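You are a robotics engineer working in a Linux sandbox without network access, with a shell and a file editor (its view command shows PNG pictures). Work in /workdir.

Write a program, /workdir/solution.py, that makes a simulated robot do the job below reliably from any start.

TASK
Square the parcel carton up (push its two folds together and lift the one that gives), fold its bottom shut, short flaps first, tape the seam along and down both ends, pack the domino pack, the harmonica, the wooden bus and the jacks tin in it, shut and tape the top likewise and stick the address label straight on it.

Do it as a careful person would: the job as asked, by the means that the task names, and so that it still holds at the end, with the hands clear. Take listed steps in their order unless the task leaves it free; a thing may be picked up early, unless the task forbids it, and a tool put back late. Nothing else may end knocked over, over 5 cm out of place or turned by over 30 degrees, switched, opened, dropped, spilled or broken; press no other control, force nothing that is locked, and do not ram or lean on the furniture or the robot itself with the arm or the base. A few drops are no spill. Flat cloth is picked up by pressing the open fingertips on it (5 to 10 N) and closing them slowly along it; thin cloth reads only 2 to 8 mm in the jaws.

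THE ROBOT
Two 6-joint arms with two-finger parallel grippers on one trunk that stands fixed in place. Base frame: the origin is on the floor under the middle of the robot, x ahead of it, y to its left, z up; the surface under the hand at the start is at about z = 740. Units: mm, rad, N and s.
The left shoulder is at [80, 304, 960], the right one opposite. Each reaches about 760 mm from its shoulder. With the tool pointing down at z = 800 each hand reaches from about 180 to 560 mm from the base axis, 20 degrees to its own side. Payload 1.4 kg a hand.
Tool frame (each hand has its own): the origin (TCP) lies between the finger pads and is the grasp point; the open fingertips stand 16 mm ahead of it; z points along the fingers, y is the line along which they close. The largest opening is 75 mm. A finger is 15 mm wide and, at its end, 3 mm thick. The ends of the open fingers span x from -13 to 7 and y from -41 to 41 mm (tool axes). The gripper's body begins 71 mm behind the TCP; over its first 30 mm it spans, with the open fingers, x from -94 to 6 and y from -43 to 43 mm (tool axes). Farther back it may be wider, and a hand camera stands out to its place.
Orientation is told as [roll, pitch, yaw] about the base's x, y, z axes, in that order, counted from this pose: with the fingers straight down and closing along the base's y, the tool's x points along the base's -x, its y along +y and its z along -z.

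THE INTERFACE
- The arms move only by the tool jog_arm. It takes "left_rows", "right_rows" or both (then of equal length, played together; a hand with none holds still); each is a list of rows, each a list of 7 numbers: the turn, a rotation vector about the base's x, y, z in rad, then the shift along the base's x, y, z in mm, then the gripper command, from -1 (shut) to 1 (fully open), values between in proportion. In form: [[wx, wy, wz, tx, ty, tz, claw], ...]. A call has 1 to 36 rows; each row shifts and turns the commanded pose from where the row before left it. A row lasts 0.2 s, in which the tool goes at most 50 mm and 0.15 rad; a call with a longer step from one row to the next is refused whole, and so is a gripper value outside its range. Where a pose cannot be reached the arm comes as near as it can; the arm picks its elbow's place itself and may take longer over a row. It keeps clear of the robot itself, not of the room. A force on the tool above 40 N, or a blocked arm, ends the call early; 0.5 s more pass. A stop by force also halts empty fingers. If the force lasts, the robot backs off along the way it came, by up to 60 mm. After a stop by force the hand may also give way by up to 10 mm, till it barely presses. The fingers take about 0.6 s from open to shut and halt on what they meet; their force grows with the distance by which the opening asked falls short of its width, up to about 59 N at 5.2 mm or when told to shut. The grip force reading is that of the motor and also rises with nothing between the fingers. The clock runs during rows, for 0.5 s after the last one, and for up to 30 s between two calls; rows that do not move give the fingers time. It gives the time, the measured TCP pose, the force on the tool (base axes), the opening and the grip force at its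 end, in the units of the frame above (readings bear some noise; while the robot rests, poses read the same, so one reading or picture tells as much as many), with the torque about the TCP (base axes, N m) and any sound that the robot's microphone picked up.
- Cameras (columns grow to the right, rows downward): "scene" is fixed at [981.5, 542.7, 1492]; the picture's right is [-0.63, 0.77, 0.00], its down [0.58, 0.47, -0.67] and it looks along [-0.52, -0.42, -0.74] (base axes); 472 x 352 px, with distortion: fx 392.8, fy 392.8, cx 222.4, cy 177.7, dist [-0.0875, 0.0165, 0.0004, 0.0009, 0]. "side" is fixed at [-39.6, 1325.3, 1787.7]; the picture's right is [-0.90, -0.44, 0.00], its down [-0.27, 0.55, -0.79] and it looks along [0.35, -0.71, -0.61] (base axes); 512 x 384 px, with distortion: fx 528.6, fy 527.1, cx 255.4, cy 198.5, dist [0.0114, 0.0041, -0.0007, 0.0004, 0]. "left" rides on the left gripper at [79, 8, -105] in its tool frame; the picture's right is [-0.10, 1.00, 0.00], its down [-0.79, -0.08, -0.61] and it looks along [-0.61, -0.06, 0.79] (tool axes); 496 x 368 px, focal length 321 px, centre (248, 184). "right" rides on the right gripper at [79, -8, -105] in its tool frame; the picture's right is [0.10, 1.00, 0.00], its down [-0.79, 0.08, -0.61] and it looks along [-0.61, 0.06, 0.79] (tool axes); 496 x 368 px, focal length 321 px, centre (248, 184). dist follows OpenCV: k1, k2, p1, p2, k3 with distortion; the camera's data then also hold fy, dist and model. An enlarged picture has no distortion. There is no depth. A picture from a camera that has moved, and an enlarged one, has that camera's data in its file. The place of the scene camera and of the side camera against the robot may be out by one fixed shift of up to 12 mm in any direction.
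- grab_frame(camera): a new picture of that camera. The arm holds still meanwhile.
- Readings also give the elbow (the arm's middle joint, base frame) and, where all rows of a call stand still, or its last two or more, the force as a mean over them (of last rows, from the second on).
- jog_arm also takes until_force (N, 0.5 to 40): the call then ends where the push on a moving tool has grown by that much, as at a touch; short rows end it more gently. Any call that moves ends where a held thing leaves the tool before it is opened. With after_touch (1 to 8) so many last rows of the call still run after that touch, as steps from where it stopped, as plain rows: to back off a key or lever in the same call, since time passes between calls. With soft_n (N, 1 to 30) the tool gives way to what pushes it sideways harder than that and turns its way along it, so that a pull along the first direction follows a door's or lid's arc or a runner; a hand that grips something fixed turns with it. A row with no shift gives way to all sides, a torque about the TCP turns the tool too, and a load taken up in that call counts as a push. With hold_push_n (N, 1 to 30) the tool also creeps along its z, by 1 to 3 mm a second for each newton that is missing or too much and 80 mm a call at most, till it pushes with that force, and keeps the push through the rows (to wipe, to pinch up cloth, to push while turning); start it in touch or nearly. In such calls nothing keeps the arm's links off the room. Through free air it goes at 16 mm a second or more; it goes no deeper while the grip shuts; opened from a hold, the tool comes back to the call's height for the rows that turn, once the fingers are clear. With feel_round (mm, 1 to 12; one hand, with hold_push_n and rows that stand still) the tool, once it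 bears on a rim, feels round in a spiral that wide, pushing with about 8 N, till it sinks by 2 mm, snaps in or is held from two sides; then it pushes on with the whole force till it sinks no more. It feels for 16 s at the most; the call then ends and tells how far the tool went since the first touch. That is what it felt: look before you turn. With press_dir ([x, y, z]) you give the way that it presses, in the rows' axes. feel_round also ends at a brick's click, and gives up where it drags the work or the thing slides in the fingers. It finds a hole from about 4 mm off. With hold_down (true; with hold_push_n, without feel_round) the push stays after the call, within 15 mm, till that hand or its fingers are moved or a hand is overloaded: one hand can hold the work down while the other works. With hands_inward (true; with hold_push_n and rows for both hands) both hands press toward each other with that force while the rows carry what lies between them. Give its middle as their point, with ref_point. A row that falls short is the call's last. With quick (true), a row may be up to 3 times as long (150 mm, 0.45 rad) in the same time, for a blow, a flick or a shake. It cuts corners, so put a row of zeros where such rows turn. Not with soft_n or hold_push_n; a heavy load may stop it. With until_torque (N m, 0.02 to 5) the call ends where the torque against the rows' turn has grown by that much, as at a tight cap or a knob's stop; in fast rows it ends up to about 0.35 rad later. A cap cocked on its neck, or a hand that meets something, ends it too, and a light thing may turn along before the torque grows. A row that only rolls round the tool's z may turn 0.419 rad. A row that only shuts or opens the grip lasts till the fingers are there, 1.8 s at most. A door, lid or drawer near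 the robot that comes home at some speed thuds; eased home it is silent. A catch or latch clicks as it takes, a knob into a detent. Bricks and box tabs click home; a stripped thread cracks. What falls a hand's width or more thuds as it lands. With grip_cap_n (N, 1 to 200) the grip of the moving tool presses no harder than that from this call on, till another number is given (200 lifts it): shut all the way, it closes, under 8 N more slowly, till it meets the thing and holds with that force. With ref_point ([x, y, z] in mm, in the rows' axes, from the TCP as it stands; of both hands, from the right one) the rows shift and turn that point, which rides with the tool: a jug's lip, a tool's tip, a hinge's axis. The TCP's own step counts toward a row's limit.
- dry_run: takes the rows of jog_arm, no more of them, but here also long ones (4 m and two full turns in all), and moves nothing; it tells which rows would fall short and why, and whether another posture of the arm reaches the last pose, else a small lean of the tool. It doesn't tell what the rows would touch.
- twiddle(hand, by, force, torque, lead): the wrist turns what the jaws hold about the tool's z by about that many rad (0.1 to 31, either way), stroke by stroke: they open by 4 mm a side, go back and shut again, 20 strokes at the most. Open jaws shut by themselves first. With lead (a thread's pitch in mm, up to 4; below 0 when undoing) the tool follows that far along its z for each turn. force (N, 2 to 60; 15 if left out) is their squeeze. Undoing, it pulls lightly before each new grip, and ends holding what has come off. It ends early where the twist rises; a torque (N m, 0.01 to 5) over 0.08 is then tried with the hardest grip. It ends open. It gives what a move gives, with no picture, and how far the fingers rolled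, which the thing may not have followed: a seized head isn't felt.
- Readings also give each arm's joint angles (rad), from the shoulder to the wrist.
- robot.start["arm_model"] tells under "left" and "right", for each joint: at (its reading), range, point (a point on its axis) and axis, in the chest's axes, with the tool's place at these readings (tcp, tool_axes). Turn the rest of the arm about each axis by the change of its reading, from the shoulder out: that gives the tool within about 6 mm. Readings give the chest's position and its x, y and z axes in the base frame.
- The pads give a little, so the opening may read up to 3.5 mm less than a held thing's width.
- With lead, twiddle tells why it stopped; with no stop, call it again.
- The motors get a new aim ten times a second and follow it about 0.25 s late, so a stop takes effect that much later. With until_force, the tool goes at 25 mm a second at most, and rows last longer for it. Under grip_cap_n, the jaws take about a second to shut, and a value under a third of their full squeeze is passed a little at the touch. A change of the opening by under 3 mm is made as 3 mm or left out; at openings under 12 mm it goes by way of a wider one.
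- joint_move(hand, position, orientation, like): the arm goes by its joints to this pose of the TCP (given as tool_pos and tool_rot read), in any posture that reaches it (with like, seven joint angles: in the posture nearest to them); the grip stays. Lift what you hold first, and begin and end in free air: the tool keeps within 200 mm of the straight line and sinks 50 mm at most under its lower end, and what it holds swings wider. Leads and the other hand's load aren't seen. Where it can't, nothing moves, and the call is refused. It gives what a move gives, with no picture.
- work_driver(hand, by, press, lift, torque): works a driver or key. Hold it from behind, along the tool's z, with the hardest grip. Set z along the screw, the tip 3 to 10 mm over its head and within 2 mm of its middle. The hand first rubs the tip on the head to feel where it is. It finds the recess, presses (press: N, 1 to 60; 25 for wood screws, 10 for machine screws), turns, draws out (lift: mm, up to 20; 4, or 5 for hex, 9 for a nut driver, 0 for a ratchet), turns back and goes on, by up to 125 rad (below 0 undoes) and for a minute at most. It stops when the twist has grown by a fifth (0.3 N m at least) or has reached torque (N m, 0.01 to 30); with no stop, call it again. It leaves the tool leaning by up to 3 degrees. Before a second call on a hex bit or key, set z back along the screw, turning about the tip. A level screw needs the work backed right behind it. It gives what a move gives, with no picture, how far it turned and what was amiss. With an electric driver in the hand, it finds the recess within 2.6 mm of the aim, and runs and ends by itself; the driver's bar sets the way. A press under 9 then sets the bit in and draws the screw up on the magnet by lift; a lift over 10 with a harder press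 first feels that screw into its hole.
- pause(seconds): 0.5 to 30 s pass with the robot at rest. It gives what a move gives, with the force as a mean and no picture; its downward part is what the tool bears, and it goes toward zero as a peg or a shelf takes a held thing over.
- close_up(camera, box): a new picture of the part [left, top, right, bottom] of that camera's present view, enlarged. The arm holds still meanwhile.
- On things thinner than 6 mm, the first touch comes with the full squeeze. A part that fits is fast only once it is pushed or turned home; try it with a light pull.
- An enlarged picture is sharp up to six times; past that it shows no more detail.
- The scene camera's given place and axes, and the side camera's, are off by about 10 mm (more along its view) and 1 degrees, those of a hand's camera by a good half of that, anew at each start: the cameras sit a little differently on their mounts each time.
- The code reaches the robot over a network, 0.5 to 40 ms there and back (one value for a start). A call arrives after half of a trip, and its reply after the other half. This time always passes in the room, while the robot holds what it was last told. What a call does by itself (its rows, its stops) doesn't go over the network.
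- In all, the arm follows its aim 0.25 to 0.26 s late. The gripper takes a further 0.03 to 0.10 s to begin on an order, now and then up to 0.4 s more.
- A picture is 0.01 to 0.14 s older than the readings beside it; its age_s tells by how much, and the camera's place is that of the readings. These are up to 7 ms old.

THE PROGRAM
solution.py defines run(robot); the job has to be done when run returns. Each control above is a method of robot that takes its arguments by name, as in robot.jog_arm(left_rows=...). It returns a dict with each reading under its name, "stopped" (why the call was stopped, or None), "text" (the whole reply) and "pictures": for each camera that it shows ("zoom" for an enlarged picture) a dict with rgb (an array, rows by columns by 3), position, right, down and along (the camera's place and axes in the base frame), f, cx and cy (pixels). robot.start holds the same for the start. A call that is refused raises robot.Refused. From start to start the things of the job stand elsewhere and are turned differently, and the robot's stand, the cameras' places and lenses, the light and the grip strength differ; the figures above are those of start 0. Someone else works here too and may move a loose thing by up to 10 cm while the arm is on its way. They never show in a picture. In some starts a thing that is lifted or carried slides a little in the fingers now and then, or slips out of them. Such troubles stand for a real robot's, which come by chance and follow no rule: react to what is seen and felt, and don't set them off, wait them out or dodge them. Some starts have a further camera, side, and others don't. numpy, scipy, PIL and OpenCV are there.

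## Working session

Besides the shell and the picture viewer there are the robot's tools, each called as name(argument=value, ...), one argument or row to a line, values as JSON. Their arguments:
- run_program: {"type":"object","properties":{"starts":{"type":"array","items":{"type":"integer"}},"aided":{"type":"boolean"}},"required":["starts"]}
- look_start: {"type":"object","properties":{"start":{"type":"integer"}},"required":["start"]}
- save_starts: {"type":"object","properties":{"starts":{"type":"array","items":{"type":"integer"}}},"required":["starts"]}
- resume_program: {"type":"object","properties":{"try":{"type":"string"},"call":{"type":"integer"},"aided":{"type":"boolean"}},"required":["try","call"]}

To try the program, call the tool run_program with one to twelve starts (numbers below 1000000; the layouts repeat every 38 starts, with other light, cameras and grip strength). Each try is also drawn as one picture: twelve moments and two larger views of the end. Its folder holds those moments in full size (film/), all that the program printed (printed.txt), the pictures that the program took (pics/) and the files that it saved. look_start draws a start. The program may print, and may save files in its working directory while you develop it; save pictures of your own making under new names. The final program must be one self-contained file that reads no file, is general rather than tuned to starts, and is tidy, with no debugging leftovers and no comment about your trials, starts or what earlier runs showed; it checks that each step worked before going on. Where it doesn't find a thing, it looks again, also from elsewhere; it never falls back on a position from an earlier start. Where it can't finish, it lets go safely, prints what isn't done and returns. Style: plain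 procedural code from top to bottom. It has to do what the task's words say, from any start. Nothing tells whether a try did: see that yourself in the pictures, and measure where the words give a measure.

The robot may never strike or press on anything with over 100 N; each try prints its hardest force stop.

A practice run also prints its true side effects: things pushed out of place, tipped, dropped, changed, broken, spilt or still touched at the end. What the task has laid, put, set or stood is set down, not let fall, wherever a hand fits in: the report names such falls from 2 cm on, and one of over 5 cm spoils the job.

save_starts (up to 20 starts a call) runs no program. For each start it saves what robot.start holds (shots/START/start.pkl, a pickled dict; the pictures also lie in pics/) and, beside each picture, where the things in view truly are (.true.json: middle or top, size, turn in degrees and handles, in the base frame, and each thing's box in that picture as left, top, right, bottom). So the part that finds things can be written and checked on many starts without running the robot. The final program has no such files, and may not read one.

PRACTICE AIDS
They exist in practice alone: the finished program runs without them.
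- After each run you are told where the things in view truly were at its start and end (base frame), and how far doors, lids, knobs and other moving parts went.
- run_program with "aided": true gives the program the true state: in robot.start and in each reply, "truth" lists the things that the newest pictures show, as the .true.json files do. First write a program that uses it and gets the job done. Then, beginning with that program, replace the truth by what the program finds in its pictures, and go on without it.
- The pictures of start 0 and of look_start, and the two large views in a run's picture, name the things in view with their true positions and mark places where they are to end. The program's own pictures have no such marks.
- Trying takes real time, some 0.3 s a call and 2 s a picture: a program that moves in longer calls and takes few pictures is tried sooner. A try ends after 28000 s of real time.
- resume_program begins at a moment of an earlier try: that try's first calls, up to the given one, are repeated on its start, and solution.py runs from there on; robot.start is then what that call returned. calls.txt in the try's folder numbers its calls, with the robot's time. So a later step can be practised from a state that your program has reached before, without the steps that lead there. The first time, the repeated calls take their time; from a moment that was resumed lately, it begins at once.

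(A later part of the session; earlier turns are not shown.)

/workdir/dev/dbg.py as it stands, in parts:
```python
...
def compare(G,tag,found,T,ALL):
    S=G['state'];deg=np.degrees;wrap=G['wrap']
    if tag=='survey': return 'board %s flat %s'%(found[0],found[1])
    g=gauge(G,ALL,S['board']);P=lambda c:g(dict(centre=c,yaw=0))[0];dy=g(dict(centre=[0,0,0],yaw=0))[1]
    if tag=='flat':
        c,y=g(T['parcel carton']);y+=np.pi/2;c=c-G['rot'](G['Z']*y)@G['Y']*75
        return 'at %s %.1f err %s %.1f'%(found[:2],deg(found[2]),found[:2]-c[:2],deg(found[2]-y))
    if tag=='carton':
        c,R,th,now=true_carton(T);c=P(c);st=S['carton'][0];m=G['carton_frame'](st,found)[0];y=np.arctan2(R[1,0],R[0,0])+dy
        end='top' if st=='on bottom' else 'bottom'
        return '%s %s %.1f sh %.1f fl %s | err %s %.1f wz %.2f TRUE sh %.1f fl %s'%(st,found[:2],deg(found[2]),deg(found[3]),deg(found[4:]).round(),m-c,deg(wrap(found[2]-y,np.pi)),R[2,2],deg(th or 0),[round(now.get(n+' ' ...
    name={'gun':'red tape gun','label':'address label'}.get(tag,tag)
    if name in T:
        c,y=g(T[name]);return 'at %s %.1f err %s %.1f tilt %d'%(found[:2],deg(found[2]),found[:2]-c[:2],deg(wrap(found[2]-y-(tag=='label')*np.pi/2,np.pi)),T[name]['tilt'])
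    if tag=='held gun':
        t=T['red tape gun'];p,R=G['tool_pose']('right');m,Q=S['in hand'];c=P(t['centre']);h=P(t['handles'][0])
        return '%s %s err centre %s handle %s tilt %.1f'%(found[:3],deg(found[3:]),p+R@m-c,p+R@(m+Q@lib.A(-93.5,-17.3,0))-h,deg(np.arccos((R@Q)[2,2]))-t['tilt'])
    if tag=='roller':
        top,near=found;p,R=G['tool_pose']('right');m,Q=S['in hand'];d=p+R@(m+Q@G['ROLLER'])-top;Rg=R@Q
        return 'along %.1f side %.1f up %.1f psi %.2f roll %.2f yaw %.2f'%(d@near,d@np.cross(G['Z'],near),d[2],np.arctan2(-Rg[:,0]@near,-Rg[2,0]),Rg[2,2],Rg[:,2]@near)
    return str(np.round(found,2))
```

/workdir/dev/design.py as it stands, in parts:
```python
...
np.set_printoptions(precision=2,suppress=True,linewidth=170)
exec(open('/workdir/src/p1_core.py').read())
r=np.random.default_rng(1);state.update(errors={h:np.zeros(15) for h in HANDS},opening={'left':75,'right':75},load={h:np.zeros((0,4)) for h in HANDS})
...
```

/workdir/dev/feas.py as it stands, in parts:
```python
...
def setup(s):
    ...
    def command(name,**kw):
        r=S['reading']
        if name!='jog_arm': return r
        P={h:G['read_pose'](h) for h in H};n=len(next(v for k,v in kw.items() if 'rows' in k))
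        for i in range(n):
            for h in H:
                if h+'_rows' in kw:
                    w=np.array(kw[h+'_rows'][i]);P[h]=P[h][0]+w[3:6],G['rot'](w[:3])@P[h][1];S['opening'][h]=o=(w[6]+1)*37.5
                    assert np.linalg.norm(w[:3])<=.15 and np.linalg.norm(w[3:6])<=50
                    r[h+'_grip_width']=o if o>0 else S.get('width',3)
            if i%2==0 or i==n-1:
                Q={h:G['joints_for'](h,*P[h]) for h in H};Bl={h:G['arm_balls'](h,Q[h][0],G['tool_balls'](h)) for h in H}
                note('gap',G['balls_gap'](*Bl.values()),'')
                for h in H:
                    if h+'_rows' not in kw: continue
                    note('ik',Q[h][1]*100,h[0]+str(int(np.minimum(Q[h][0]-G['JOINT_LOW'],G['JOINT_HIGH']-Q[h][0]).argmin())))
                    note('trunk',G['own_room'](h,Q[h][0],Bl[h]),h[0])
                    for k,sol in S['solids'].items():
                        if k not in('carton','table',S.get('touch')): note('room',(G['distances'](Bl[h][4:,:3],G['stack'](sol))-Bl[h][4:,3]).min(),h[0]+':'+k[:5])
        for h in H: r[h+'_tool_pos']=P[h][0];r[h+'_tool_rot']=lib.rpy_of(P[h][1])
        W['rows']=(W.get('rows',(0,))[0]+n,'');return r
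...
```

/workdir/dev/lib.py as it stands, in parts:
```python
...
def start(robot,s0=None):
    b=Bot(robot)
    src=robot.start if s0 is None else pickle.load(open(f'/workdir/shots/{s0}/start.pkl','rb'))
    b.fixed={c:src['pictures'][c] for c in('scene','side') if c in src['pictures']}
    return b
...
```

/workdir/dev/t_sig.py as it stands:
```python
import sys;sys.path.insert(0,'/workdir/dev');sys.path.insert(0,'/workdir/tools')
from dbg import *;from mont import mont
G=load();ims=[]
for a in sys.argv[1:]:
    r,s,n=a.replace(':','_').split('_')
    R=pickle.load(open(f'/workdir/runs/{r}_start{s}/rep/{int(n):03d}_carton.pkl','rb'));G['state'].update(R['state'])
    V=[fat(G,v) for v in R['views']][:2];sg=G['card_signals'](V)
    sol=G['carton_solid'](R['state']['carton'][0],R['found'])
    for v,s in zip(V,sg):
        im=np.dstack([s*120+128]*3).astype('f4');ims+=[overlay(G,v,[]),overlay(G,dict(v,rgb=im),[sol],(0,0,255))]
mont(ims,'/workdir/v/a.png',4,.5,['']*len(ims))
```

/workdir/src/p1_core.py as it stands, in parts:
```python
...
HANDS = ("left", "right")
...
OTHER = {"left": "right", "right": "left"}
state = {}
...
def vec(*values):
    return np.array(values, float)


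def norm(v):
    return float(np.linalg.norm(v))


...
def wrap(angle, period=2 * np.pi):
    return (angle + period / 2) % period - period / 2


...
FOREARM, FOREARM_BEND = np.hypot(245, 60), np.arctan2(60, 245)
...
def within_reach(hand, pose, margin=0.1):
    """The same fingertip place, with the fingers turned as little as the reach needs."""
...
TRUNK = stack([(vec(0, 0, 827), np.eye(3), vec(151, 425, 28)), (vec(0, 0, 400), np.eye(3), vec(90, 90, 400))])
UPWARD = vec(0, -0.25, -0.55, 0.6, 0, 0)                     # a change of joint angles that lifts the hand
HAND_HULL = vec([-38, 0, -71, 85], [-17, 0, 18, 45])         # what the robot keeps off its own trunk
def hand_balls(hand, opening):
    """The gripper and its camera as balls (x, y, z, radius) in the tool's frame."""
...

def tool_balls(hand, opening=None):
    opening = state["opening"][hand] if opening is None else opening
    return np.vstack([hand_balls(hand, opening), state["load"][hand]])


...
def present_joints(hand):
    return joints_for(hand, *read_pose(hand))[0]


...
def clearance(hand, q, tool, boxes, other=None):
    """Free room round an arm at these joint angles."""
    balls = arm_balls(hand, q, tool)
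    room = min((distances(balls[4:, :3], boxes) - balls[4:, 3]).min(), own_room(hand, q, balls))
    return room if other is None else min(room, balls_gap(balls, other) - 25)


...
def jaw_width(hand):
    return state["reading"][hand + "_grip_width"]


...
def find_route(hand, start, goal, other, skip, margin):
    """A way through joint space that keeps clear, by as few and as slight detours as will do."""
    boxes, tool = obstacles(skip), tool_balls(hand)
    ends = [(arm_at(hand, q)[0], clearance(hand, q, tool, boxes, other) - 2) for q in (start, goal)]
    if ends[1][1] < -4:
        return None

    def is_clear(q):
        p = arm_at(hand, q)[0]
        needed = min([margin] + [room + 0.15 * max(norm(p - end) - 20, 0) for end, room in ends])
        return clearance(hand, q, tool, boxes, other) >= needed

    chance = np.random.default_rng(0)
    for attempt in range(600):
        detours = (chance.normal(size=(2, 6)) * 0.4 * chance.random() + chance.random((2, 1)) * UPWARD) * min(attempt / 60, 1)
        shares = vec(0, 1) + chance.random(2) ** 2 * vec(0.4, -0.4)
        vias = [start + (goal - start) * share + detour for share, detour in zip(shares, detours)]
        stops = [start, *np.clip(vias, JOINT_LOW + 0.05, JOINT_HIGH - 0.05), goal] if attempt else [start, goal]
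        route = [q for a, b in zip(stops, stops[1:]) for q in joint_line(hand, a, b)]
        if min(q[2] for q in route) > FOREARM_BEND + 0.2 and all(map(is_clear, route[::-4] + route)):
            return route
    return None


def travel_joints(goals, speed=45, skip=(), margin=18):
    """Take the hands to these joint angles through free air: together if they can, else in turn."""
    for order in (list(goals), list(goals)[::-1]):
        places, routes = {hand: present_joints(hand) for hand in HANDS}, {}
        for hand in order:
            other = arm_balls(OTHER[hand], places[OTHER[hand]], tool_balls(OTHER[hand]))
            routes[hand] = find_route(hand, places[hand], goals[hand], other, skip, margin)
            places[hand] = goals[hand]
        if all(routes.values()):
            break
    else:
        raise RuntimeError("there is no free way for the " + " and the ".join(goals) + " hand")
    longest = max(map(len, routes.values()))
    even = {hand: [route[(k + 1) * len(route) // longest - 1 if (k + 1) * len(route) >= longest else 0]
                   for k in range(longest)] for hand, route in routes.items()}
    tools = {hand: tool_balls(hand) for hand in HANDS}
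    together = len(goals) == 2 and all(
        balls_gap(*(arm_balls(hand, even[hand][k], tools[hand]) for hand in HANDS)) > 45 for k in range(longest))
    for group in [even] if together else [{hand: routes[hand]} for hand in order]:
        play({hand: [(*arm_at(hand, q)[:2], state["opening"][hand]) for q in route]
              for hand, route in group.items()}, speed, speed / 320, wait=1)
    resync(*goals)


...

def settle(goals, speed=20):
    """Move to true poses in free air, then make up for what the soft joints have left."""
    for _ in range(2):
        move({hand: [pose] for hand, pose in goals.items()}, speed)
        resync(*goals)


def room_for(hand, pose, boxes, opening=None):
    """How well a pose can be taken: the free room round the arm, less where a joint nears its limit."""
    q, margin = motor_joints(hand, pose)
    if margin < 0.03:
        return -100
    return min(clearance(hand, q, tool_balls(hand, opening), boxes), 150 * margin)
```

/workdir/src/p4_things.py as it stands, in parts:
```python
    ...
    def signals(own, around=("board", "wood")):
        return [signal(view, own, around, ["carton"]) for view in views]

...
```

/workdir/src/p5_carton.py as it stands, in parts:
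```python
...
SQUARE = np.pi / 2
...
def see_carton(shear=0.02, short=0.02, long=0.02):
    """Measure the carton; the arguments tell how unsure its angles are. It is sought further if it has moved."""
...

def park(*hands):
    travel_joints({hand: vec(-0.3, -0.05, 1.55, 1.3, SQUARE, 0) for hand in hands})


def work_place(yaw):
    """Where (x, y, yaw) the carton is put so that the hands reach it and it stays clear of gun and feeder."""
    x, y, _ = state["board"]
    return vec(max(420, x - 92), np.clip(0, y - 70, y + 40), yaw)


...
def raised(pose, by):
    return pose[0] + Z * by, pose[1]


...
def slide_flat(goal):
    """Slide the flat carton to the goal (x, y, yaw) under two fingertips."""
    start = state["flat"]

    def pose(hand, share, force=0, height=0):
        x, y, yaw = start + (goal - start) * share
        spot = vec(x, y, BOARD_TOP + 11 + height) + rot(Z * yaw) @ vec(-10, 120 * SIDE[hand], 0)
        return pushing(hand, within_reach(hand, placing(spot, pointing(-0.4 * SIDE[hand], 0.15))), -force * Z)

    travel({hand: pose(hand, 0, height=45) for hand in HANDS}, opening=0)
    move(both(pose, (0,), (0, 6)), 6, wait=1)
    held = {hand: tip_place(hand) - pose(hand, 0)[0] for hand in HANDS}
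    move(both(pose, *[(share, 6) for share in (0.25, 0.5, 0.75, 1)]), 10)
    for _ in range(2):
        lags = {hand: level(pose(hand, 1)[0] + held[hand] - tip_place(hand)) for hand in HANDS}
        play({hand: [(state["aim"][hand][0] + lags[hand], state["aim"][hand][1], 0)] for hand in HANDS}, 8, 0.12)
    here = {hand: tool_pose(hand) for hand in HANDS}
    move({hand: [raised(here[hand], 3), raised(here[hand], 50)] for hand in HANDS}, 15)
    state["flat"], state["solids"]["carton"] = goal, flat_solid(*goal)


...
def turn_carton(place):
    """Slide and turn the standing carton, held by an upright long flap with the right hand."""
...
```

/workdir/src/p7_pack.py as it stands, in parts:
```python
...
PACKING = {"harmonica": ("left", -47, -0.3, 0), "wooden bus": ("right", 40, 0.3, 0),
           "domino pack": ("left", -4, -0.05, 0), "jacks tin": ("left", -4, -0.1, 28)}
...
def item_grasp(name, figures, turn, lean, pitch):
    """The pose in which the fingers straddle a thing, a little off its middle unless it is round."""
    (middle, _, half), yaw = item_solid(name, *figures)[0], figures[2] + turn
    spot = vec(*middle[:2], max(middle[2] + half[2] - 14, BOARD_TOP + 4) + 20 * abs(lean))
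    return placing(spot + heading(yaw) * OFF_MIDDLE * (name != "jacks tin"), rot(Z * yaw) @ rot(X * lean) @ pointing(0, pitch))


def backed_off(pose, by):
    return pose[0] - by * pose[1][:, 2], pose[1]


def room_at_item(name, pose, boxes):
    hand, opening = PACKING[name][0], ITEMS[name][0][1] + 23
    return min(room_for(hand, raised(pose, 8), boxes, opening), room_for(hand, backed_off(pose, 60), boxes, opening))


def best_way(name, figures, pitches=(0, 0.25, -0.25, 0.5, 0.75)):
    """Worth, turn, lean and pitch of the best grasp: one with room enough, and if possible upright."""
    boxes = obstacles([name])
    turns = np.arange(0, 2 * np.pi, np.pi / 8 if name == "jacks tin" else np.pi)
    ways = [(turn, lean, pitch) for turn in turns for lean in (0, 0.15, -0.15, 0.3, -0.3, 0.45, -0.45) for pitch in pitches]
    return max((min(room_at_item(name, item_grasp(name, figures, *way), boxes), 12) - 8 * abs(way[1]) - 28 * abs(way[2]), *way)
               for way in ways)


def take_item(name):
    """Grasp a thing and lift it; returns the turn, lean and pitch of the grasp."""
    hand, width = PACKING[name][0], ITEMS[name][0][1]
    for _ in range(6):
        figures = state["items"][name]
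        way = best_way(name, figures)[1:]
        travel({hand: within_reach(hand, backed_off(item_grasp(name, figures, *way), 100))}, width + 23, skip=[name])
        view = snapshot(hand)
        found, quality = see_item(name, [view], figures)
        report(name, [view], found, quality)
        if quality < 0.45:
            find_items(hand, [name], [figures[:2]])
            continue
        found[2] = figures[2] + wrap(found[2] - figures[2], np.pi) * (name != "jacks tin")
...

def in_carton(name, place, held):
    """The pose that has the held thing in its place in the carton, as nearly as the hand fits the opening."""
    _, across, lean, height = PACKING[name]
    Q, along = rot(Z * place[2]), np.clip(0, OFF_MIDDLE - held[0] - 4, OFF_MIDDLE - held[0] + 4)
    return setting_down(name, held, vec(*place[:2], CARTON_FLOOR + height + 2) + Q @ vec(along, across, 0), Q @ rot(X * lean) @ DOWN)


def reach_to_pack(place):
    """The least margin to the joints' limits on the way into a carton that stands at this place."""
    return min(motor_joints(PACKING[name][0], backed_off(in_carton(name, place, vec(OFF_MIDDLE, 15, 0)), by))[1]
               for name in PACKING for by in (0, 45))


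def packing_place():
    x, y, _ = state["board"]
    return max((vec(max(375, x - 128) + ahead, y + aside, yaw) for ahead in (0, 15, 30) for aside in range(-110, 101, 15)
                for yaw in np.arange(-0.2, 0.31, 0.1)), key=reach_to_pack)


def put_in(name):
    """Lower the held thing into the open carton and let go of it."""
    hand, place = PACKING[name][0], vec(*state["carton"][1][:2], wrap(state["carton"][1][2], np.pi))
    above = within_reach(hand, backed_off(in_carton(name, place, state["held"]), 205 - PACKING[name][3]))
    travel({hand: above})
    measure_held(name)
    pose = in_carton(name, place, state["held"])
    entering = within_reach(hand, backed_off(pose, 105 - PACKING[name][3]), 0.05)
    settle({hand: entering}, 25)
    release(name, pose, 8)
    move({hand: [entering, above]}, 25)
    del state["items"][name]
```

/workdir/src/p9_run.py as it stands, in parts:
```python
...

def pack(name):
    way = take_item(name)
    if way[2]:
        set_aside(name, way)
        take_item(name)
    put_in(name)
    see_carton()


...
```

```bash
cd /workdir; export OMP_NUM_THREADS=1
python3 - <<'E'
f='/workdir/src/p5_carton.py';s=open(f).read()
s=s.replace('np.clip(0, y - 70, y + 40), yaw)','np.clip(0, y - 70, y + 40 + 60 * np.cos(yaw)), yaw)')
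open(f,'w').write(s)
f='/workdir/src/p9_run.py';s=open(f).read()
s=s.replace('''def pack(name):
''','''def pack(name):
    if reach_to_pack(carton_place()) < 0.15:
        turn_carton(packing_place())
        see_carton()
''')
open(f,'w').write(s)
f='/workdir/src/p7_pack.py';s=open(f).read()
s=s.replace('''PACKING[name][0], vec(*state["carton"][1][:2], wrap(state["carton"][1][2], np.pi))''','''PACKING[name][0], carton_place()''')
s=s.replace('''def in_carton(''','''def carton_place():
    return vec(*state["carton"][1][:2], wrap(state["carton"][1][2], np.pi))


def in_carton(''')
open(f,'w').write(s)
f='/workdir/src/p8_label.py';s=open(f).read()
s=s.replace('''wrap(state["carton"][1][2], np.pi)''','carton_place()[2]')
open(f,'w').write(s)
E
cd dev; time timeout 570 python3 feas.py | sed 's/| n for taping: ik [-0-9]*r3//; s/| taping again: ik [-0-9]*r3//' | cut -c1-300
```

```text
0 [518.  73.] | ar the board: aside harm [3.1 0.  0. ] [-190.  178.]>[-15. 420.  20.] -1  | e wooden bus: aside wood [3.1 0.3 0.5] [ 113. -404.]>[  45. -420.  -15.] -1 | tape the top: gap 9 22s
1 [412.  78.] slid 16 | s long flaps: room 3r:gun | tape the top: gap 9 21s
2 [420. -70.] | ar the board: aside harm [0. 0. 0.] [-175.  228.]>[ 45. 420.   5.] -1 slid 19 | tape the top: gap 9 21s
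3 [506.  -6.] | ar the board: aside harm [3.1 0.  0. ] [-160.  150.]>[ 15. 420.  10.] -1 | e wooden bus: aside wood [3.1 0.  0.2] [  46. -417.]>[  15. -420.    5.] -1 | tape the top: gap 9 21s
4 [455.  30.] | e wooden bus: aside wood [3.1 0.  0.2] [  85. -437.]>[  75. -420.  -10.] -1 | s long flaps: room -1r:gun | tape the top: gap 9 21s
5 [488.  37.] | ar the board: aside harm [3.1 0.2 0. ] [-145.  175.]>[-15. 420.  15.] -1 | e wooden bus: aside wood [0.  0.  0.2] [  70. -422.]>[  75. -420.   15.] -1 | he jacks tin: room -7l:label | s long flaps: room -1r:gun | tape the top: gap 9 23s
6 [511.  28.] | e wooden bus: aside wood [3.1 0.2 0.5] [ 129. -416.]>[  15. -420.    5.] -1 | s long flaps: room 1r:gun | tape the top: gap 9 19s
7 [507.  94.]  | e wooden bus: aside wood [0.  0.  0.2] [  35. -428.]>[  15. -420.   -0.] -1 | he jacks tin: room -7l:label | s long flaps: room 3r:gun | tape the top: gap 9 20s
8 [458. -68.] | ar the board: aside harm [3.1 0.2 0. ] [-154.   86.]>[-45. 270. -20.] -1 | e wooden bus: aside wood [0.  0.3 0.2] [ 112. -447.]>[  15. -420.   -5.] -1 | tape the top: gap 9 23s
9 [499. -84.] | ar the board: aside harm [3.1 0.  0. ] [-183.  194.]>[-75. 270. -10.] -1 | he harmonica: aside harm [0.  0.  0.2] [-75. 270.]>[ 45. 420.  10.] -1 | tape the top: gap 9 22s
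10 [467.  84.]  | s long flaps: room -1r:gun | tape the top: gap 9 19s
11 [455. -81.] | ar the board: ik 2l3 | tape the top: gap 9 20s
12 [419.  79.] slid 16
   FAIL pack the jacks tin: there is no free way for the left hand @pack 16s
13 [505.  30.] | e wooden bus: aside wood [3.1 0.  0.5] [ 124. -423.]>[  45. -420.  -15.] -1 | s long flaps: room 1r:gun | tape the top: gap 9 20s
14 [351.  45.] slid 2 | e the bottom: trunk -18r | tape the top: gap 9 trunk -18r 24s
15 [508.  79.] slid 23 | s long flaps: room 3r:gun | tape the top: gap 9 20s
16 [505. -70.] | tape the top: gap 9 19s
17 [509. -33.] | tape the top: gap 9 19s
18 [405. -70.] slid 15 | tape the top: gap 9 20s
19 [ 456. -111.] | ar the board: aside harm [3.1 0.  0. ] [-167.  220.]>[ 45. 420.   5.] -1 | he jacks tin: room -4l:label | tape the top: gap 9 22s
20 [410.  39.] slid 15 | tape the top: gap 9 20s
21 [410.  84.] slid 16  | s long flaps: room 3r:gun | tape the top: gap 9 20s
22 [460. -10.] | tape the top: gap 9 19s
23 [ 455. -120.] | ar the board: aside harm [3.1 0.  0. ] [-178.  127.]>[-45. 270. -20.] -1 | tape the top: gap 9 21s
24 [455. -70.] | ar the board: aside harm [3.1 0.  0. ] [-118.  239.]>[-45. 270. -20.] -1 slid 20 | tape the top: gap 9 22s
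25 [452. -13.] | tape the top: gap 9 19s
26 [456. -20.] | tape the top: gap 9 18s
27 [ 496. -107.] | he jacks tin: room -0l:label aside jack [5.5 0.2 0.2] [-11. 338.]>[ 15. 420. -10.] -1 | tape the top: gap 9 22s
28 [505. -20.] | tape the top: gap 9 18s
29 [401. -73.] slid 14 | he jacks tin: room -2l:label | tape the top: gap 9 21s
30 [455.  30.] | s long flaps: room -1r:gun | tape the top: gap 9 18s
31 [405.  80.] | ar the board: aside harm [0. 0. 0.] [-166.  235.]>[-45. 330.  15.] -1 | ise the fold: trunk -3l | s long flaps: room 3r:gun | tape the top: gap 9 22s
32 [463.  96.] slid 22 | he jacks tin: room 0l:label | s long flaps: room -1r:gun | tape the top: gap 9 20s
33 [541.  23.] | tape the top: gap 9 19s
34 [516. -71.]
   FAIL lay the flat carton ready: there is no free way for the left and the right hand @see_flat 3s
35 [403. -80.] slid 4 | he harmonica: room 2l:feede aside harm [3.1 0.  0.2] [-24. 218.]>[ 45. 420.   5.] -1 | e wooden bus: aside wood [3.1 0.  0.2] [ 144. -435.]>[  75. -420.   -5.] -1 | tape the top: gap 9 27s
36 [418. -73.] | ar the board: ik 3l3 aside harm [0.  0.2 0. ] [-187.  238.]>[ 75. 420.   5.] -1 slid 18 | e wooden bus: aside wood [3.1 0.  0.2] [  90. -418.]>[  75. -420.    5.] -1 | tape the top: gap 9 25s
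37 [406.  -9.] slid 15 | tape the top: gap 9 20s
real	6m29.570s
user	12m14.298s
sys	0m1.031s
```

```bash
cd /workdir; export OMP_NUM_THREADS=1
python3 - <<'E'
f='/workdir/src/p7_pack.py';s=open(f).read()
s=s.replace('''    return max((min(room_at_item(name, item_grasp(name, figures, *way), boxes), 12) - 8 * abs(way[1]) - 28 * abs(way[2]), *way)
               for way in ways)''','''
    def worth(way):
        room = room_at_item(name, item_grasp(name, figures, *way), boxes)
        return min(room, 12) + 4 * min(room - 4, 0) - 8 * abs(way[1]) - 28 * abs(way[2])

    return max(ways, key=worth)''')
s=s.replace('''def best_way(name, figures, pitches=(0, 0.25, -0.25, 0.5, 0.75)):
    """Worth, turn, lean''','''def best_way(name, figures):
    """Turn, lean''').replace('''    ways = [(turn, lean, pitch) for turn in turns for lean in (0, 0.15, -0.15, 0.3, -0.3, 0.45, -0.45) for pitch in pitches]
''','''    ways = [(turn, lean, pitch) for turn in turns for lean in np.arange(-3, 4) * 0.15 for pitch in (0, 0.25, -0.25, 0.5, 0.75)]
''').replace('way = best_way(name, figures)[1:]','way = best_way(name, figures)')
s=s.replace('''    hand, width = PACKING[name][0], ITEMS[name][0][1]
''','''    hand, width = PACKING[name][0], ITEMS[name][0][1]
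    park(OTHER[hand])
''')
open(f,'w').write(s)
f='/workdir/src/p1_core.py';s=open(f).read()
s=s.replace('''        if all(routes.values()):
            break
    else:
        raise RuntimeError("there is no free way for the " + " and the ".join(goals) + " hand")
''','''        if all(routes.values()):
            break
    else:
        if len(goals) == 1:
            raise RuntimeError(f"there is no free way for the {hand} hand")
        for hand in HANDS:
            travel_joints({hand: PARKED}, speed, skip, margin)
        for hand in HANDS:
            travel_joints({hand: goals[hand]}, speed, skip, margin)
        return
''')
s=s.replace('''UPWARD = ''','''PARKED = vec(-0.3, -0.05, 1.55, 1.3, np.pi / 2, 0)
UPWARD = ''')
s=s.replace('''def settle(goals''','''def park(*hands):
    for hand in hands:
        if norm(present_joints(hand) - PARKED) > 0.2:
            travel_joints({hand: PARKED})


def settle(goals''')
open(f,'w').write(s)
f='/workdir/src/p5_carton.py';s=open(f).read()
s=s.replace('''def park(*hands):
    travel_joints({hand: vec(-0.3, -0.05, 1.55, 1.3, SQUARE, 0) for hand in hands})


''','')
open(f,'w').write(s)
f='/workdir/dev/dbg.py';s=open(f).read()
s=s.replace("""    if tag=='roller':""","""    if tag.startswith('held '):
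        t=T[tag[5:]];m,Q,_=found[0];return 'err %s tilt %.0f/%d'%(m-P(t['centre']),deg(np.arccos(min(1,Q[2,2]))),t['tilt'])
    if tag=='roller':""")
s=s.replace("""        return '%s %s %.1f sh %.1f fl %s | err""","""        Qc=G['rot'](G['Z']*wrap(y,np.pi));ins=[(n[:3],((P(t['centre'])-c)@Qc).round().astype(int).tolist(),int(wrap(t['yaw']-deg(y),180)),t['tilt']) for n,t in T.items() if (n in G['ITEMS'] or n=='address label') and np.linalg.norm((P(t['centre'])-c)[:2])<120]
        return (str(ins).replace(' ','')+' ' if ins else '')+'%s %s %.1f sh %.1f fl %s | err""")
open(f,'w').write(s)
E
cd dev; time timeout 570 python3 feas.py 12 34 5 7 19 29 | sed 's/| n for taping: ik [-0-9]*r3//; s/| taping again: ik [-0-9]*r3//' | cut -c1-300
```

```text
12 [419.  79.] slid 16
   FAIL pack the jacks tin: there is no free way for the left hand @pack 15s
34 [516. -71.]
   FAIL lay the flat carton ready: there is no free way for the left hand @see_flat 3s
5 [488.  37.] | ar the board: aside harm [ 0.  -0.2  0. ] [-145.  175.]>[ 15. 420.  10.] -1 | he harmonica: ik -1l3 | e wooden bus: aside wood [0.  0.  0.2] [  70. -422.]>[  75. -420.   15.] -1 | he jacks tin: room 1l:feede aside jack [ 5.9 -0.3  0.5] [-10. 306.]>[ 45. 420.  15.] -1 | s long flaps: 
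7 [507.  94.]  | e wooden bus: aside wood [0.  0.  0.2] [  35. -428.]>[  15. -420.   -0.] -1 | he jacks tin: room -7l:label | s long flaps: room 3r:gun | tape the top: gap 9 21s
19 [ 456. -111.] | ar the board: aside harm [0. 0. 0.] [-167.  220.]>[ 45. 420.   5.] -1 | he jacks tin: room -4l:label | tape the top: gap 9 21s
29 [401. -73.] slid 14
   FAIL pack the jacks tin: the left hand cannot reach [544. 299. 842.] @pack 16s
real	0m53.177s
user	1m37.901s
sys	0m0.257s
```

```bash
cd /workdir/dev; export OMP_NUM_THREADS=1; cat > t_ret.py <<'E'
from feas import *
import lib
for s in (12,7,19,29,5,27,32):
    G,S,W,T=setup(s);n='jacks tin';f=S['items'][n];S['solids'].pop('carton');[S['solids'].pop(k) for k in G['ITEMS'] if k!=n]
    bx=G['obstacles']([n]);o=[]
    for pitch in (0,.25,.5,.75,1.0):
        r=max((G['room_at_item'](n,G['item_grasp'](n,f,t,l,pitch),bx),t,l) for t in np.arange(0,6.28,np.pi/8) for l in np.arange(-4,5)*.15)
        o.append('%.0f(%.1f,%.2f)'%(r[0],G['wrap'](r[1]+f[2]),r[2]))
    print(s,n in T,f[:2],(f-S['label'])[:2].round(),*o)
G,S,W,T=setup(34)
try: G['clear_board']();G['place_flat']()
except RuntimeError as e:
    for h in G['HANDS']: q=G['present_joints'](h);print(q,G['clearance'](h,q,G['tool_balls'](h),G['obstacles']()))
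    tk=[]
    for h in G['HANDS']:
        q=G['vantage'](h,G['vec'](*S['flat'][:2],749)+G['Y']*60*G['SIDE'][h],360,-G['SIDE'][h],1.2,tk);tk.append(G['arm_balls'](h,q,G['tool_balls'](h)));print(q.round(2).tolist(),G['arm_at'](h,q)[0],G['clearance'](h,q,G['tool_balls'](h),G['obstacles']()))
E
timeout 300 python3 t_ret.py
```

```text
12 True [413. 374.] [-84. -13.] 7(-0.0,0.60) 14(-0.0,0.60) 17(-0.0,0.30) 22(-0.0,0.00) 13(0.8,0.45)
7 True [494. 369.] [-78. -36.] 6(0.2,0.60) 12(0.2,0.60) 17(0.5,-0.15) 23(0.2,0.00) 14(-0.2,0.45)
19 True [412. 168.] [-108.  -31.] 22(-2.2,0.15) 24(0.2,0.00) 23(-0.2,0.00) 22(-0.2,0.00) 15(0.2,0.30)
29 True [397. 240.] [-73.   3.] 0(0.0,-0.60) 6(0.0,0.60) 12(0.0,0.60) 16(0.0,0.30) 13(0.4,0.45)
5 True [478. 343.] [-78.  -4.] 3(-0.0,0.60) 9(-0.0,0.60) 15(-0.0,-0.45) 20(-0.0,-0.15) 14(-0.4,0.45)
27 True [485. 231.] [-81.  29.] 6(-0.0,-0.60) 13(-0.0,-0.60) 17(-0.4,-0.30) 23(-0.0,0.00) 14(0.3,0.45)
32 True [432. 479.] [-104.   74.] 26(1.7,0.00) 25(-0.3,0.00) 24(0.1,0.00) 23(0.5,0.00) 14(0.1,0.30)
[0.5 1.3 0.4 1.2 1.6 0.1] 47.001835905177835
[ 0.2  0.9  1.2  0.9  1.5 -0.2] 46.15485713903604
[0.78, 0.74, 0.94, 1.21, 1.93, -1.18] [475.5  28.5 974.6] 179.87665220372793
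[-0.12, 0.49, 1.52, 1.02, 0.9, 1.24] [ 469.5 -211.1  965.7] 144.7555441100364
```

```bash
cd /workdir; export OMP_NUM_THREADS=1
python3 - <<'E'
f='/workdir/src/p1_core.py';s=open(f).read()
s=s.replace('''def room_for(hand, pose, boxes, opening=None):''','''def room_for(hand, pose, boxes, opening):''').replace('''    return min(clearance(hand, q, tool_balls(hand, opening), boxes), 150 * margin)''','''    return min(clearance(hand, q, hand_balls(hand, opening), boxes), 150 * margin)''')
s=s.replace('''def tool_balls(hand, opening=None):
    opening = state["opening"][hand] if opening is None else opening
    return np.vstack([hand_balls(hand, opening), state["load"][hand]])''','''def tool_balls(hand):
    return np.vstack([hand_balls(hand, state["opening"][hand]), state["load"][hand]])''')
s=s.replace('''        if min(q[2] for q in route) > FOREARM_BEND + 0.2 and all(''','''        if min(q[2] for q in route) >= min(FOREARM_BEND + 0.2, start[2]) and all(''')
open(f,'w').write(s)
f='/workdir/src/p5_carton.py';s=open(f).read()
s=s.replace('''[raised(here[hand], 3), raised(here[hand], 50)] for hand in HANDS}, 15)''','''[raised(here[hand], 3), within_reach(hand, raised(here[hand], 50))] for hand in HANDS}, 15)''')
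open(f,'w').write(s)
f='/workdir/dev/feas.py';s=open(f).read()
s=s.replace("h[0]+':'+k[:5])","h[0]+':'+k[:5]+':'+[f.name for f in traceback.extract_stack() if 'src/p' in f.filename and f.name not in('play','move')][-1]+str(P[h][0][2].round()))")
open(f,'w').write(s)
E
cd dev; time timeout 570 python3 feas.py 12 34 7 19 29 5 | sed 's/| n for taping: ik [-0-9]*r3//; s/| taping again: ik [-0-9]*r3//' | cut -c1-330
```

```text
12 [419.  79.] slid 16 | he jacks tin: room 0l:label:grip789.0 aside jack [2.7 0.4 0.2] [ -6. 295.]>[-45. 390.  -5.] -1 | s long flaps: room 3r:gun:travel_joints848.0 | tape the top: gap 9 25s
34 [516. -71.] slid 22 | he harmonica: aside harm [0.  0.  0.2] [-131.  250.]>[-135.  270.  -20.] -1 | e wooden bus: aside wood [0.  0.  0.2] [  31. -428.]>[-135. -240.  -10.] -1 | tape the top: gap 9 25s
7 [507.  94.]  | e wooden bus: aside wood [0.  0.  0.2] [  35. -428.]>[-135. -390.   -0.] -1 | he jacks tin: room -7l:label:grip790.0 | s long flaps: room 3r:gun:travel_joints848.0 | tape the top: gap 9 22s
19 [ 456. -111.] | ar the board: aside harm [0. 0. 0.] [-167.  220.]>[-45. 390. -20.] -1 | he jacks tin: room -4l:label:grip786.0 | tape the top: gap 9 23s
29 [401. -73.] slid 14 | he jacks tin: room 0l:label:grip788.0 aside jack [1.6 0.4 0.5] [ -4. 313.]>[-75. 270. -15.] -1 | tape the top: gap 9 27s
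5 [488.  37.] | ar the board: aside harm [ 0.  -0.2  0. ] [-145.  175.]>[-105.  240.    0.] -1 | e wooden bus: aside wood [0.  0.  0.2] [  70. -422.]>[-105. -240.   -5.] -1 | he jacks tin: aside jack [ 5.9 -0.3  0.5] [-10. 306.]>[-105.  270.  -15.] -1 | s long flaps: room -1r:gun:travel_joints848.0 | tape the top: gap 9 28s
real	1m17.704s
user	2m23.668s
sys	0m0.881s
```

```bash
cd /workdir; export OMP_NUM_THREADS=1
python3 - <<'E'
f='/workdir/src/p1_core.py';s=open(f).read()
s=s.replace('''hand_balls(hand, state["opening"][hand]), state["load"][hand]])''','''hand_balls(hand, max(state["opening"][hand], jaw_width(hand))), state["load"][hand]])''')
open(f,'w').write(s)
f='/workdir/src/p7_pack.py';s=open(f).read()
s=s.replace('''    hand, opening = PACKING[name][0], ITEMS[name][0][1] + 23
    return min(room_for(hand, raised(pose, 8), boxes, opening), room_for(hand, backed_off(pose, 60), boxes, opening))''','''    hand, width = PACKING[name][0], ITEMS[name][0][1]
    return min(room_for(hand, raised(pose, 8), boxes, width + 23), room_for(hand, raised(pose, 8), boxes, width - 10),
               room_for(hand, backed_off(pose, 60), boxes, width + 23))''')
open(f,'w').write(s)
E
cd dev; time timeout 570 python3 feas.py 12 7 | cut -c1-330
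```

```text
12 [419.  79.] slid 16 | he jacks tin: aside jack [ 5.1 -0.4 -0.2] [ -6. 295.]>[-45. 270.  20.] -1 | s long flaps: room 3r:gun:travel_joints848.0 | tape the top: gap 9 29s
7 [507.  94.] | n for taping: ik -0r3 | e wooden bus: aside wood [0.  0.  0.2] [  35. -428.]>[-135. -390.   -0.] -1 | he jacks tin: aside jack [ 5.9  0.2 -0.2] [-13. 275.]>[-135.  270.  -15.] -1 | s long flaps: room 3r:gun:travel_joints848.0 | tape the top: gap 9 27s
real	0m29.432s
user	0m54.087s
sys	0m0.309s
```

run_program(
  starts=[0,12,8,34],
  aided=true,
)

```text
start 0: the program ran to its end; ended at 106 s after 49 calls; force stops 0; side effects: none; picture: runs/089_start0/film.png
truly, at the start (base frame, mm): parcel carton middle [517.0, 148.0, 751.0], turned -89.0 degrees; domino pack middle [355.0, 418.0, 763.0], turned 24.0 degrees; parcel carton inside top [477.0, 148.0, 827.0], turned -89.0 degrees; harmonica middle [328.0, 251.0, 757.0], turned 107.0 degrees; wooden bus middle [631.0, -331.0, 764.0], turned 180.0 degrees; jacks tin middle [474.0, 353.0, 763.0], turned -79.0 degrees; address label middle [582.0, 384.0, 824.0], turned -89.0 degrees; parcel carton back bottom flap middle [435.0, -3.0, 760.0], turned to 0.0 degrees (shut 90.0, open 0.0); parcel carton right bottom flap middle [439.0, -38.0, 753.0], turned to -0.0 degrees (shut 90.0, open 0.0); parcel carton left bottom flap middle [437.0, 182.0, 757.0], turned to 0.0 degrees (shut 90.0, open 0.0); parcel carton front bottom flap middle [433.0, 147.0, 751.0], turned to 0.0 degrees (shut 90.0, open 0.0); parcel carton back wall middle [519.0, -2.0, 760.0], turned to 178.0 degrees (shut 90.0, open 0.0); parcel carton left wall middle [517.0, 183.0, 757.0], turned to 2.0 degrees (shut 90.0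, open 0.0); label feeder middle [615.0, 384.0, 786.0], turned -89.0 degrees; packing board middle [518.0, 73.0, 744.0], turned -89.0 degrees; red tape gun middle [505.0, -228.0, 778.0], turned 3.0 degrees
truly, at the end (base frame, mm): parcel carton middle [517.0, 148.0, 751.0], turned -89.0 degrees; domino pack middle [355.0, 418.0, 763.0], turned 24.0 degrees; parcel carton inside top [477.0, 148.0, 827.0], turned -89.0 degrees; harmonica middle [328.0, 251.0, 757.0], turned 107.0 degrees; wooden bus middle [631.0, -331.0, 764.0], turned 180.0 degrees; jacks tin middle [474.0, 353.0, 763.0], turned -79.0 degrees; address label middle [582.0, 384.0, 824.0], turned -89.0 degrees; parcel carton left bottom flap middle [437.0, 182.0, 757.0], turned to 0.0 degrees (shut 90.0, open 0.0); parcel carton front bottom flap middle [433.0, 147.0, 751.0], turned to 0.0 degrees (shut 90.0, open 0.0); parcel carton left wall middle [517.0, 183.0, 757.0], turned to 2.0 degrees (shut 90.0, open 0.0); packing board middle [518.0, 73.0, 744.0], turned -89.0 degrees; parcel carton back bottom flap middle [435.0, -3.0, 760.0], turned to 0.0 degrees (shut 90.0, open 0.0); parcel carton left top flap middle [596.0, 184.0, 757.0], turned to 0.0 degrees (shut 90.0, open 0.0); parcel carton front top flap middle [601.0, 149.0, 751.0], turned to 0.0 degrees (shut 90.0, open 0.0); label feeder middle [615.0, 384.0, 786.0], turned -89.0 degrees; parcel carton back wall middle [519.0, -2.0, 760.0], turned to 178.0 degrees (shut 90.0, open 0.0)
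truly, parts that move: parcel carton back bottom flap turns from 90 (shut) to 0 (open) degrees: 0 at the start, 0 to 0 on the way, 0 at the end; parcel carton right bottom flap turns from 90 (shut) to 0 (open) degrees: -0 at the start, -0 to -0 on the way, -0 at the end; parcel carton left bottom flap turns from 90 (shut) to 0 (open) degrees: 0 at the start, 0 to 0 on the way, 0 at the end; parcel carton front bottom flap turns from 90 (shut) to 0 (open) degrees: 0 at the start, 0 to 0 on the way, 0 at the end; parcel carton back wall turns from 90 (shut) to 0 (open) degrees: 178 at the start, 178 to 178 on the way, 178 at the end; parcel carton left wall turns from 90 (shut) to 0 (open) degrees: 2 at the start, 2 to 2 on the way, 2 at the end; parcel carton left top flap turns from 90 (shut) to 0 (open) degrees: 0 at the start, 0 to 0 on the way, 0 at the end; parcel carton front top flap turns from 90 (shut) to 0 (open) degrees: 0 at the start, 0 to 0 on the way, 0 at the end
FAILED clear the board RuntimeError('the harmonica cannot be taken')

start 12: the program ran to its end; ended at 452 s after 155 calls; force stops 0; side effects: parcel front bottom is still touched; parcel gun is still touched; picture: runs/089_start12/film.png
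truly, at the start (base frame, mm): parcel carton middle [422.0, 154.0, 751.0], turned -92.0 degrees; domino pack middle [306.0, 440.0, 763.0], turned -8.0 degrees; parcel carton inside top [382.0, 156.0, 827.0], turned -92.0 degrees; harmonica middle [291.0, 337.0, 759.0], turned -143.0 degrees; wooden bus middle [488.0, -358.0, 764.0], turned -6.0 degrees; jacks tin middle [413.0, 374.0, 763.0], turned -158.0 degrees; address label middle [497.0, 387.0, 824.0], turned -92.0 degrees; parcel carton back bottom flap middle [333.0, 7.0, 760.0], turned to 0.0 degrees (shut 90.0, open 0.0); parcel carton back wall middle [417.0, 5.0, 760.0], turned to 178.0 degrees (shut 90.0, open 0.0); parcel carton left bottom flap middle [343.0, 192.0, 757.0], turned to 0.0 degrees (shut 90.0, open 0.0); parcel carton front bottom flap middle [338.0, 157.0, 751.0], turned to 0.0 degrees (shut 90.0, open 0.0); packing board middle [419.0, 79.0, 744.0], turned -92.0 degrees; parcel carton back top flap middle [501.0, 2.0, 760.0], turned to 0.0 degrees (shut 90.0, open 0.0); parcel carton left wall middle [423.0, 190.0, 757.0], turned to 2.0 degrees (shut 90.0, open 0.0); red tape gun middle [393.0, -221.0, 778.0], turned 0.0 degrees; parcel carton front top flap middle [505.0, 152.0, 751.0], turned to 0.0 degrees (shut 90.0, open 0.0)
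truly, at the end (base frame, mm): parcel carton middle [397.0, 15.0, 870.0], turned -161.0 degrees; domino pack middle [307.0, 440.0, 763.0], turned -8.0 degrees; parcel carton inside top [422.0, -57.0, 910.0], turned -161.0 degrees; harmonica middle [291.0, 337.0, 759.0], turned -143.0 degrees; wooden bus middle [488.0, -358.0, 764.0], turned -6.0 degrees; jacks tin middle [414.0, 374.0, 763.0], turned -158.0 degrees; address label middle [497.0, 387.0, 824.0], turned -92.0 degrees; parcel carton front bottom flap middle [410.0, -21.0, 916.0], turned to 90.4 degrees (shut 90.0, open 0.0); red tape gun middle [214.0, -134.0, 1046.0], turned 22.0 degrees; parcel carton left bottom flap middle [488.0, -33.0, 910.0], turned to 92.8 degrees (shut 90.0, open 0.0); parcel carton back bottom flap middle [429.0, -96.0, 916.0], turned to 90.4 degrees (shut 90.0, open 0.0); parcel carton right bottom flap middle [350.0, -84.0, 910.0], turned to 92.7 degrees (shut 90.0, open 0.0); parcel carton left wall middle [525.0, -22.0, 870.0], turned to 87.5 degrees (shut 90.0, open 0.0); parcel carton front top flap middle [397.0, 14.0, 787.0], turned to 1.0 degrees (shut 90.0, open 0.0); parcel carton back wall middle [441.0, -132.0, 870.0], turned to 92.5 degrees (shut 90.0, open 0.0); parcel carton right wall middle [314.0, -95.0, 870.0], turned to 87.5 degrees (shut 90.0, open 0.0)
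truly, parts that move: parcel carton back bottom flap turns from 90 (shut) to 0 (open) degrees: 0 at the start, -5.9 to 90.5 on the way, 90.4 at the end; parcel carton back wall turns from 90 (shut) to 0 (open) degrees: 178 at the start, 47.7 to 178 on the way, 92.5 at the end; parcel carton left bottom flap turns from 90 (shut) to 0 (open) degrees: 0 at the start, -1.2 to 155.5 on the way, 92.8 at the end; parcel carton front bottom flap turns from 90 (shut) to 0 (open) degrees: 0 at the start, -0.5 to 90.4 on the way, 90.4 at the end; parcel carton back top flap turns from 90 (shut) to 0 (open) degrees: 0 at the start, -0.2 to 4 on the way, -0.1 at the end; parcel carton left wall turns from 90 (shut) to 0 (open) degrees: 2 at the start, 2 to 132.3 on the way, 87.5 at the end; parcel carton front top flap turns from 90 (shut) to 0 (open) degrees: 0 at the start, 0 to 3.5 on the way, 1 at the end; parcel carton left top flap turns from 90 (shut) to 0 (open) degrees: 0 at the start, 0 to 0 on the way, 0 at the end
FAILED tape the bottom RuntimeError('a move was cut short (out of reach)')

start 8: the program ran to its end; ended at 111 s after 46 calls; force stops 0; side effects: none; picture: runs/089_start8/film.png
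truly, at the start (base frame, mm): parcel carton middle [460.0, 7.0, 751.0], turned -91.0 degrees; domino pack middle [360.0, 336.0, 763.0], turned -15.0 degrees; parcel carton inside top [420.0, 7.0, 827.0], turned -91.0 degrees; harmonica middle [304.0, 18.0, 759.0], turned 97.0 degrees; wooden bus middle [570.0, -515.0, 764.0], turned -41.0 degrees; jacks tin middle [476.0, 356.0, 763.0], turned 163.0 degrees; address label middle [533.0, 240.0, 824.0], turned -91.0 degrees; parcel carton back bottom flap middle [373.0, -141.0, 760.0], turned to 0.0 degrees (shut 90.0, open 0.0); parcel carton back wall middle [456.0, -143.0, 760.0], turned to 178.0 degrees (shut 90.0, open 0.0); parcel carton front bottom flap middle [376.0, 8.0, 751.0], turned to 0.0 degrees (shut 90.0, open 0.0); packing board middle [458.0, -68.0, 744.0], turned -91.0 degrees; teal painting shirt middle [431.0, 529.0, 772.0], its own corners (two of the hem, then the upper outer ends) [[346.0, 515.0, 742.0], [423.0, 533.0, 741.0], [479.0, 431.0, 741.0], [374.0, 603.0, 741.0]], the middle of its top edge [521.0, 502.0, 742.0], 20% lying open; parcel carton left bottom flap middle [381.0, 43.0, 757.0], turned to 0.0 degrees (shut 90.0, open 0.0); parcel carton left wall middle [461.0, 42.0, 757.0], turned to 2.0 degrees (shut 90.0, open 0.0); parcel carton back top flap middle [540.0, -145.0, 760.0], turned to 0.0 degrees (shut 90.0, open 0.0); parcel carton front top flap middle [544.0, 5.0, 751.0], turned to 0.0 degrees (shut 90.0, open 0.0)
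truly, at the end (base frame, mm): parcel carton middle [460.0, 7.0, 751.0], turned -91.0 degrees; domino pack middle [360.0, 336.0, 763.0], turned -15.0 degrees; parcel carton inside top [420.0, 7.0, 827.0], turned -91.0 degrees; harmonica middle [304.0, 18.0, 759.0], turned 97.0 degrees; wooden bus middle [570.0, -515.0, 764.0], turned -41.0 degrees; jacks tin middle [476.0, 356.0, 763.0], turned 163.0 degrees; address label middle [533.0, 240.0, 824.0], turned -91.0 degrees; parcel carton back top flap middle [540.0, -145.0, 760.0], turned to 0.0 degrees (shut 90.0, open 0.0); parcel carton back wall middle [456.0, -143.0, 760.0], turned to 178.0 degrees (shut 90.0, open 0.0); parcel carton left bottom flap middle [381.0, 43.0, 757.0], turned to 0.0 degrees (shut 90.0, open 0.0); parcel carton back bottom flap middle [373.0, -141.0, 760.0], turned to 0.0 degrees (shut 90.0, open 0.0); packing board middle [458.0, -68.0, 744.0], turned -91.0 degrees; parcel carton front bottom flap middle [376.0, 8.0, 751.0], turned to 0.0 degrees (shut 90.0, open 0.0); red tape gun middle [435.0, -369.0, 778.0], turned 1.0 degrees; parcel carton left wall middle [461.0, 42.0, 757.0], turned to 2.0 degrees (shut 90.0, open 0.0); parcel carton front top flap middle [544.0, 5.0, 751.0], turned to 0.0 degrees (shut 90.0, open 0.0)
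truly, parts that move: parcel carton back bottom flap turns from 90 (shut) to 0 (open) degrees: 0 at the start, 0 to 0 on the way, 0 at the end; parcel carton back wall turns from 90 (shut) to 0 (open) degrees: 178 at the start, 178 to 178 on the way, 178 at the end; parcel carton front bottom flap turns from 90 (shut) to 0 (open) degrees: 0 at the start, 0 to 0 on the way, 0 at the end; parcel carton left bottom flap turns from 90 (shut) to 0 (open) degrees: 0 at the start, 0 to 0 on the way, 0 at the end; parcel carton left wall turns from 90 (shut) to 0 (open) degrees: 2 at the start, 2 to 2 on the way, 2 at the end; parcel carton back top flap turns from 90 (shut) to 0 (open) degrees: 0 at the start, 0 to 0 on the way, 0 at the end; parcel carton front top flap turns from 90 (shut) to 0 (open) degrees: 0 at the start, 0 to 0 on the way, 0 at the end; parcel carton left top flap turns from 90 (shut) to 0 (open) degrees: 0 at the start, 0 to 0 on the way, 0 at the end
FAILED clear the board RuntimeError('the wooden bus cannot be found')

start 34: the program ran to its end; ended at 1034 s after 368 calls; force stops 0; side effects: parcel back top is still touched; parcel front top is still touched; parcel gun is still touched; picture: runs/089_start34/film.png
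truly, at the start (base frame, mm): parcel carton middle [515.0, 4.0, 751.0], turned -90.0 degrees; domino pack middle [377.0, 316.0, 763.0], turned -138.0 degrees; parcel carton inside top [476.0, 4.0, 827.0], turned -90.0 degrees; harmonica middle [385.0, 179.0, 759.0], turned -77.0 degrees; wooden bus middle [547.0, -499.0, 764.0], turned 2.0 degrees; jacks tin middle [474.0, 209.0, 763.0], turned -80.0 degrees; address label middle [582.0, 239.0, 824.0], turned -90.0 degrees; parcel carton back bottom flap middle [432.0, -146.0, 760.0], turned to 0.0 degrees (shut 90.0, open 0.0); parcel carton front bottom flap middle [431.0, 4.0, 751.0], turned to 0.0 degrees (shut 90.0, open 0.0); parcel carton back wall middle [516.0, -146.0, 760.0], turned to 178.0 degrees (shut 90.0, open 0.0); parcel carton left bottom flap middle [435.0, 39.0, 757.0], turned to 0.0 degrees (shut 90.0, open 0.0); packing board middle [516.0, -71.0, 744.0], turned -90.0 degrees; parcel carton left wall middle [515.0, 39.0, 757.0], turned to 2.0 degrees (shut 90.0, open 0.0); parcel carton back top flap middle [600.0, -146.0, 760.0], turned to 0.0 degrees (shut 90.0, open 0.0); red tape gun middle [500.0, -372.0, 778.0], turned 2.0 degrees; parcel carton front top flap middle [599.0, 4.0, 751.0], turned to 0.0 degrees (shut 90.0, open 0.0)
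truly, at the end (base frame, mm): parcel carton middle [424.0, -9.0, 796.0], turned 18.0 degrees; domino pack middle [452.0, -80.0, 770.0], turned -162.0 degrees; harmonica middle [453.0, -122.0, 765.0], turned 19.0 degrees; wooden bus middle [434.0, -39.0, 767.0], turned 20.0 degrees; jacks tin middle [456.0, -82.0, 798.0], turned -92.0 degrees; address label middle [583.0, 239.0, 824.0], turned -90.0 degrees; parcel carton left top flap middle [380.0, -103.0, 837.0], turned to 91.7 degrees (shut 90.0, open 0.0); parcel carton left wall middle [344.0, -116.0, 796.0], turned to 87.4 degrees (shut 90.0, open 0.0); red tape gun middle [554.0, -48.0, 996.0], turned 18.0 degrees; parcel carton front top flap middle [436.0, -46.0, 842.0], turned to 90.4 degrees (shut 90.0, open 0.0); parcel carton back top flap middle [466.0, -117.0, 842.0], turned to 90.4 degrees (shut 90.0, open 0.0); parcel carton left bottom flap middle [380.0, -103.0, 754.0], turned to 89.7 degrees (shut 90.0, open 0.0); parcel carton back wall middle [477.0, -153.0, 796.0], turned to 92.6 degrees (shut 90.0, open 0.0); parcel carton front bottom flap middle [436.0, -46.0, 751.0], turned to 90.0 degrees (shut 90.0, open 0.0); parcel carton back bottom flap middle [466.0, -117.0, 751.0], turned to 90.0 degrees (shut 90.0, open 0.0); parcel carton right top flap middle [521.0, -60.0, 836.0], turned to 93.3 degrees (shut 90.0, open 0.0)
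truly, parts that move: parcel carton back bottom flap turns from 90 (shut) to 0 (open) degrees: 0 at the start, -7.7 to 90.4 on the way, 90 at the end; parcel carton front bottom flap turns from 90 (shut) to 0 (open) degrees: 0 at the start, -0.9 to 90.4 on the way, 90 at the end; parcel carton back wall turns from 90 (shut) to 0 (open) degrees: 178 at the start, 48.4 to 178 on the way, 92.6 at the end; parcel carton left bottom flap turns from 90 (shut) to 0 (open) degrees: 0 at the start, -0.1 to 156.1 on the way, 89.7 at the end; parcel carton left wall turns from 90 (shut) to 0 (open) degrees: 2 at the start, 2 to 131.6 on the way, 87.4 at the end; parcel carton back top flap turns from 90 (shut) to 0 (open) degrees: 0 at the start, -1.5 to 90.4 on the way, 90.4 at the end; parcel carton front top flap turns from 90 (shut) to 0 (open) degrees: 0 at the start, 0 to 90.4 on the way, 90.4 at the end; parcel carton left top flap turns from 90 (shut) to 0 (open) degrees: 0 at the start, 0 to 153.8 on the way, 91.7 at the end
FAILED tape the top RuntimeError('the right hand cannot reach [538. -56. 992.]')
```

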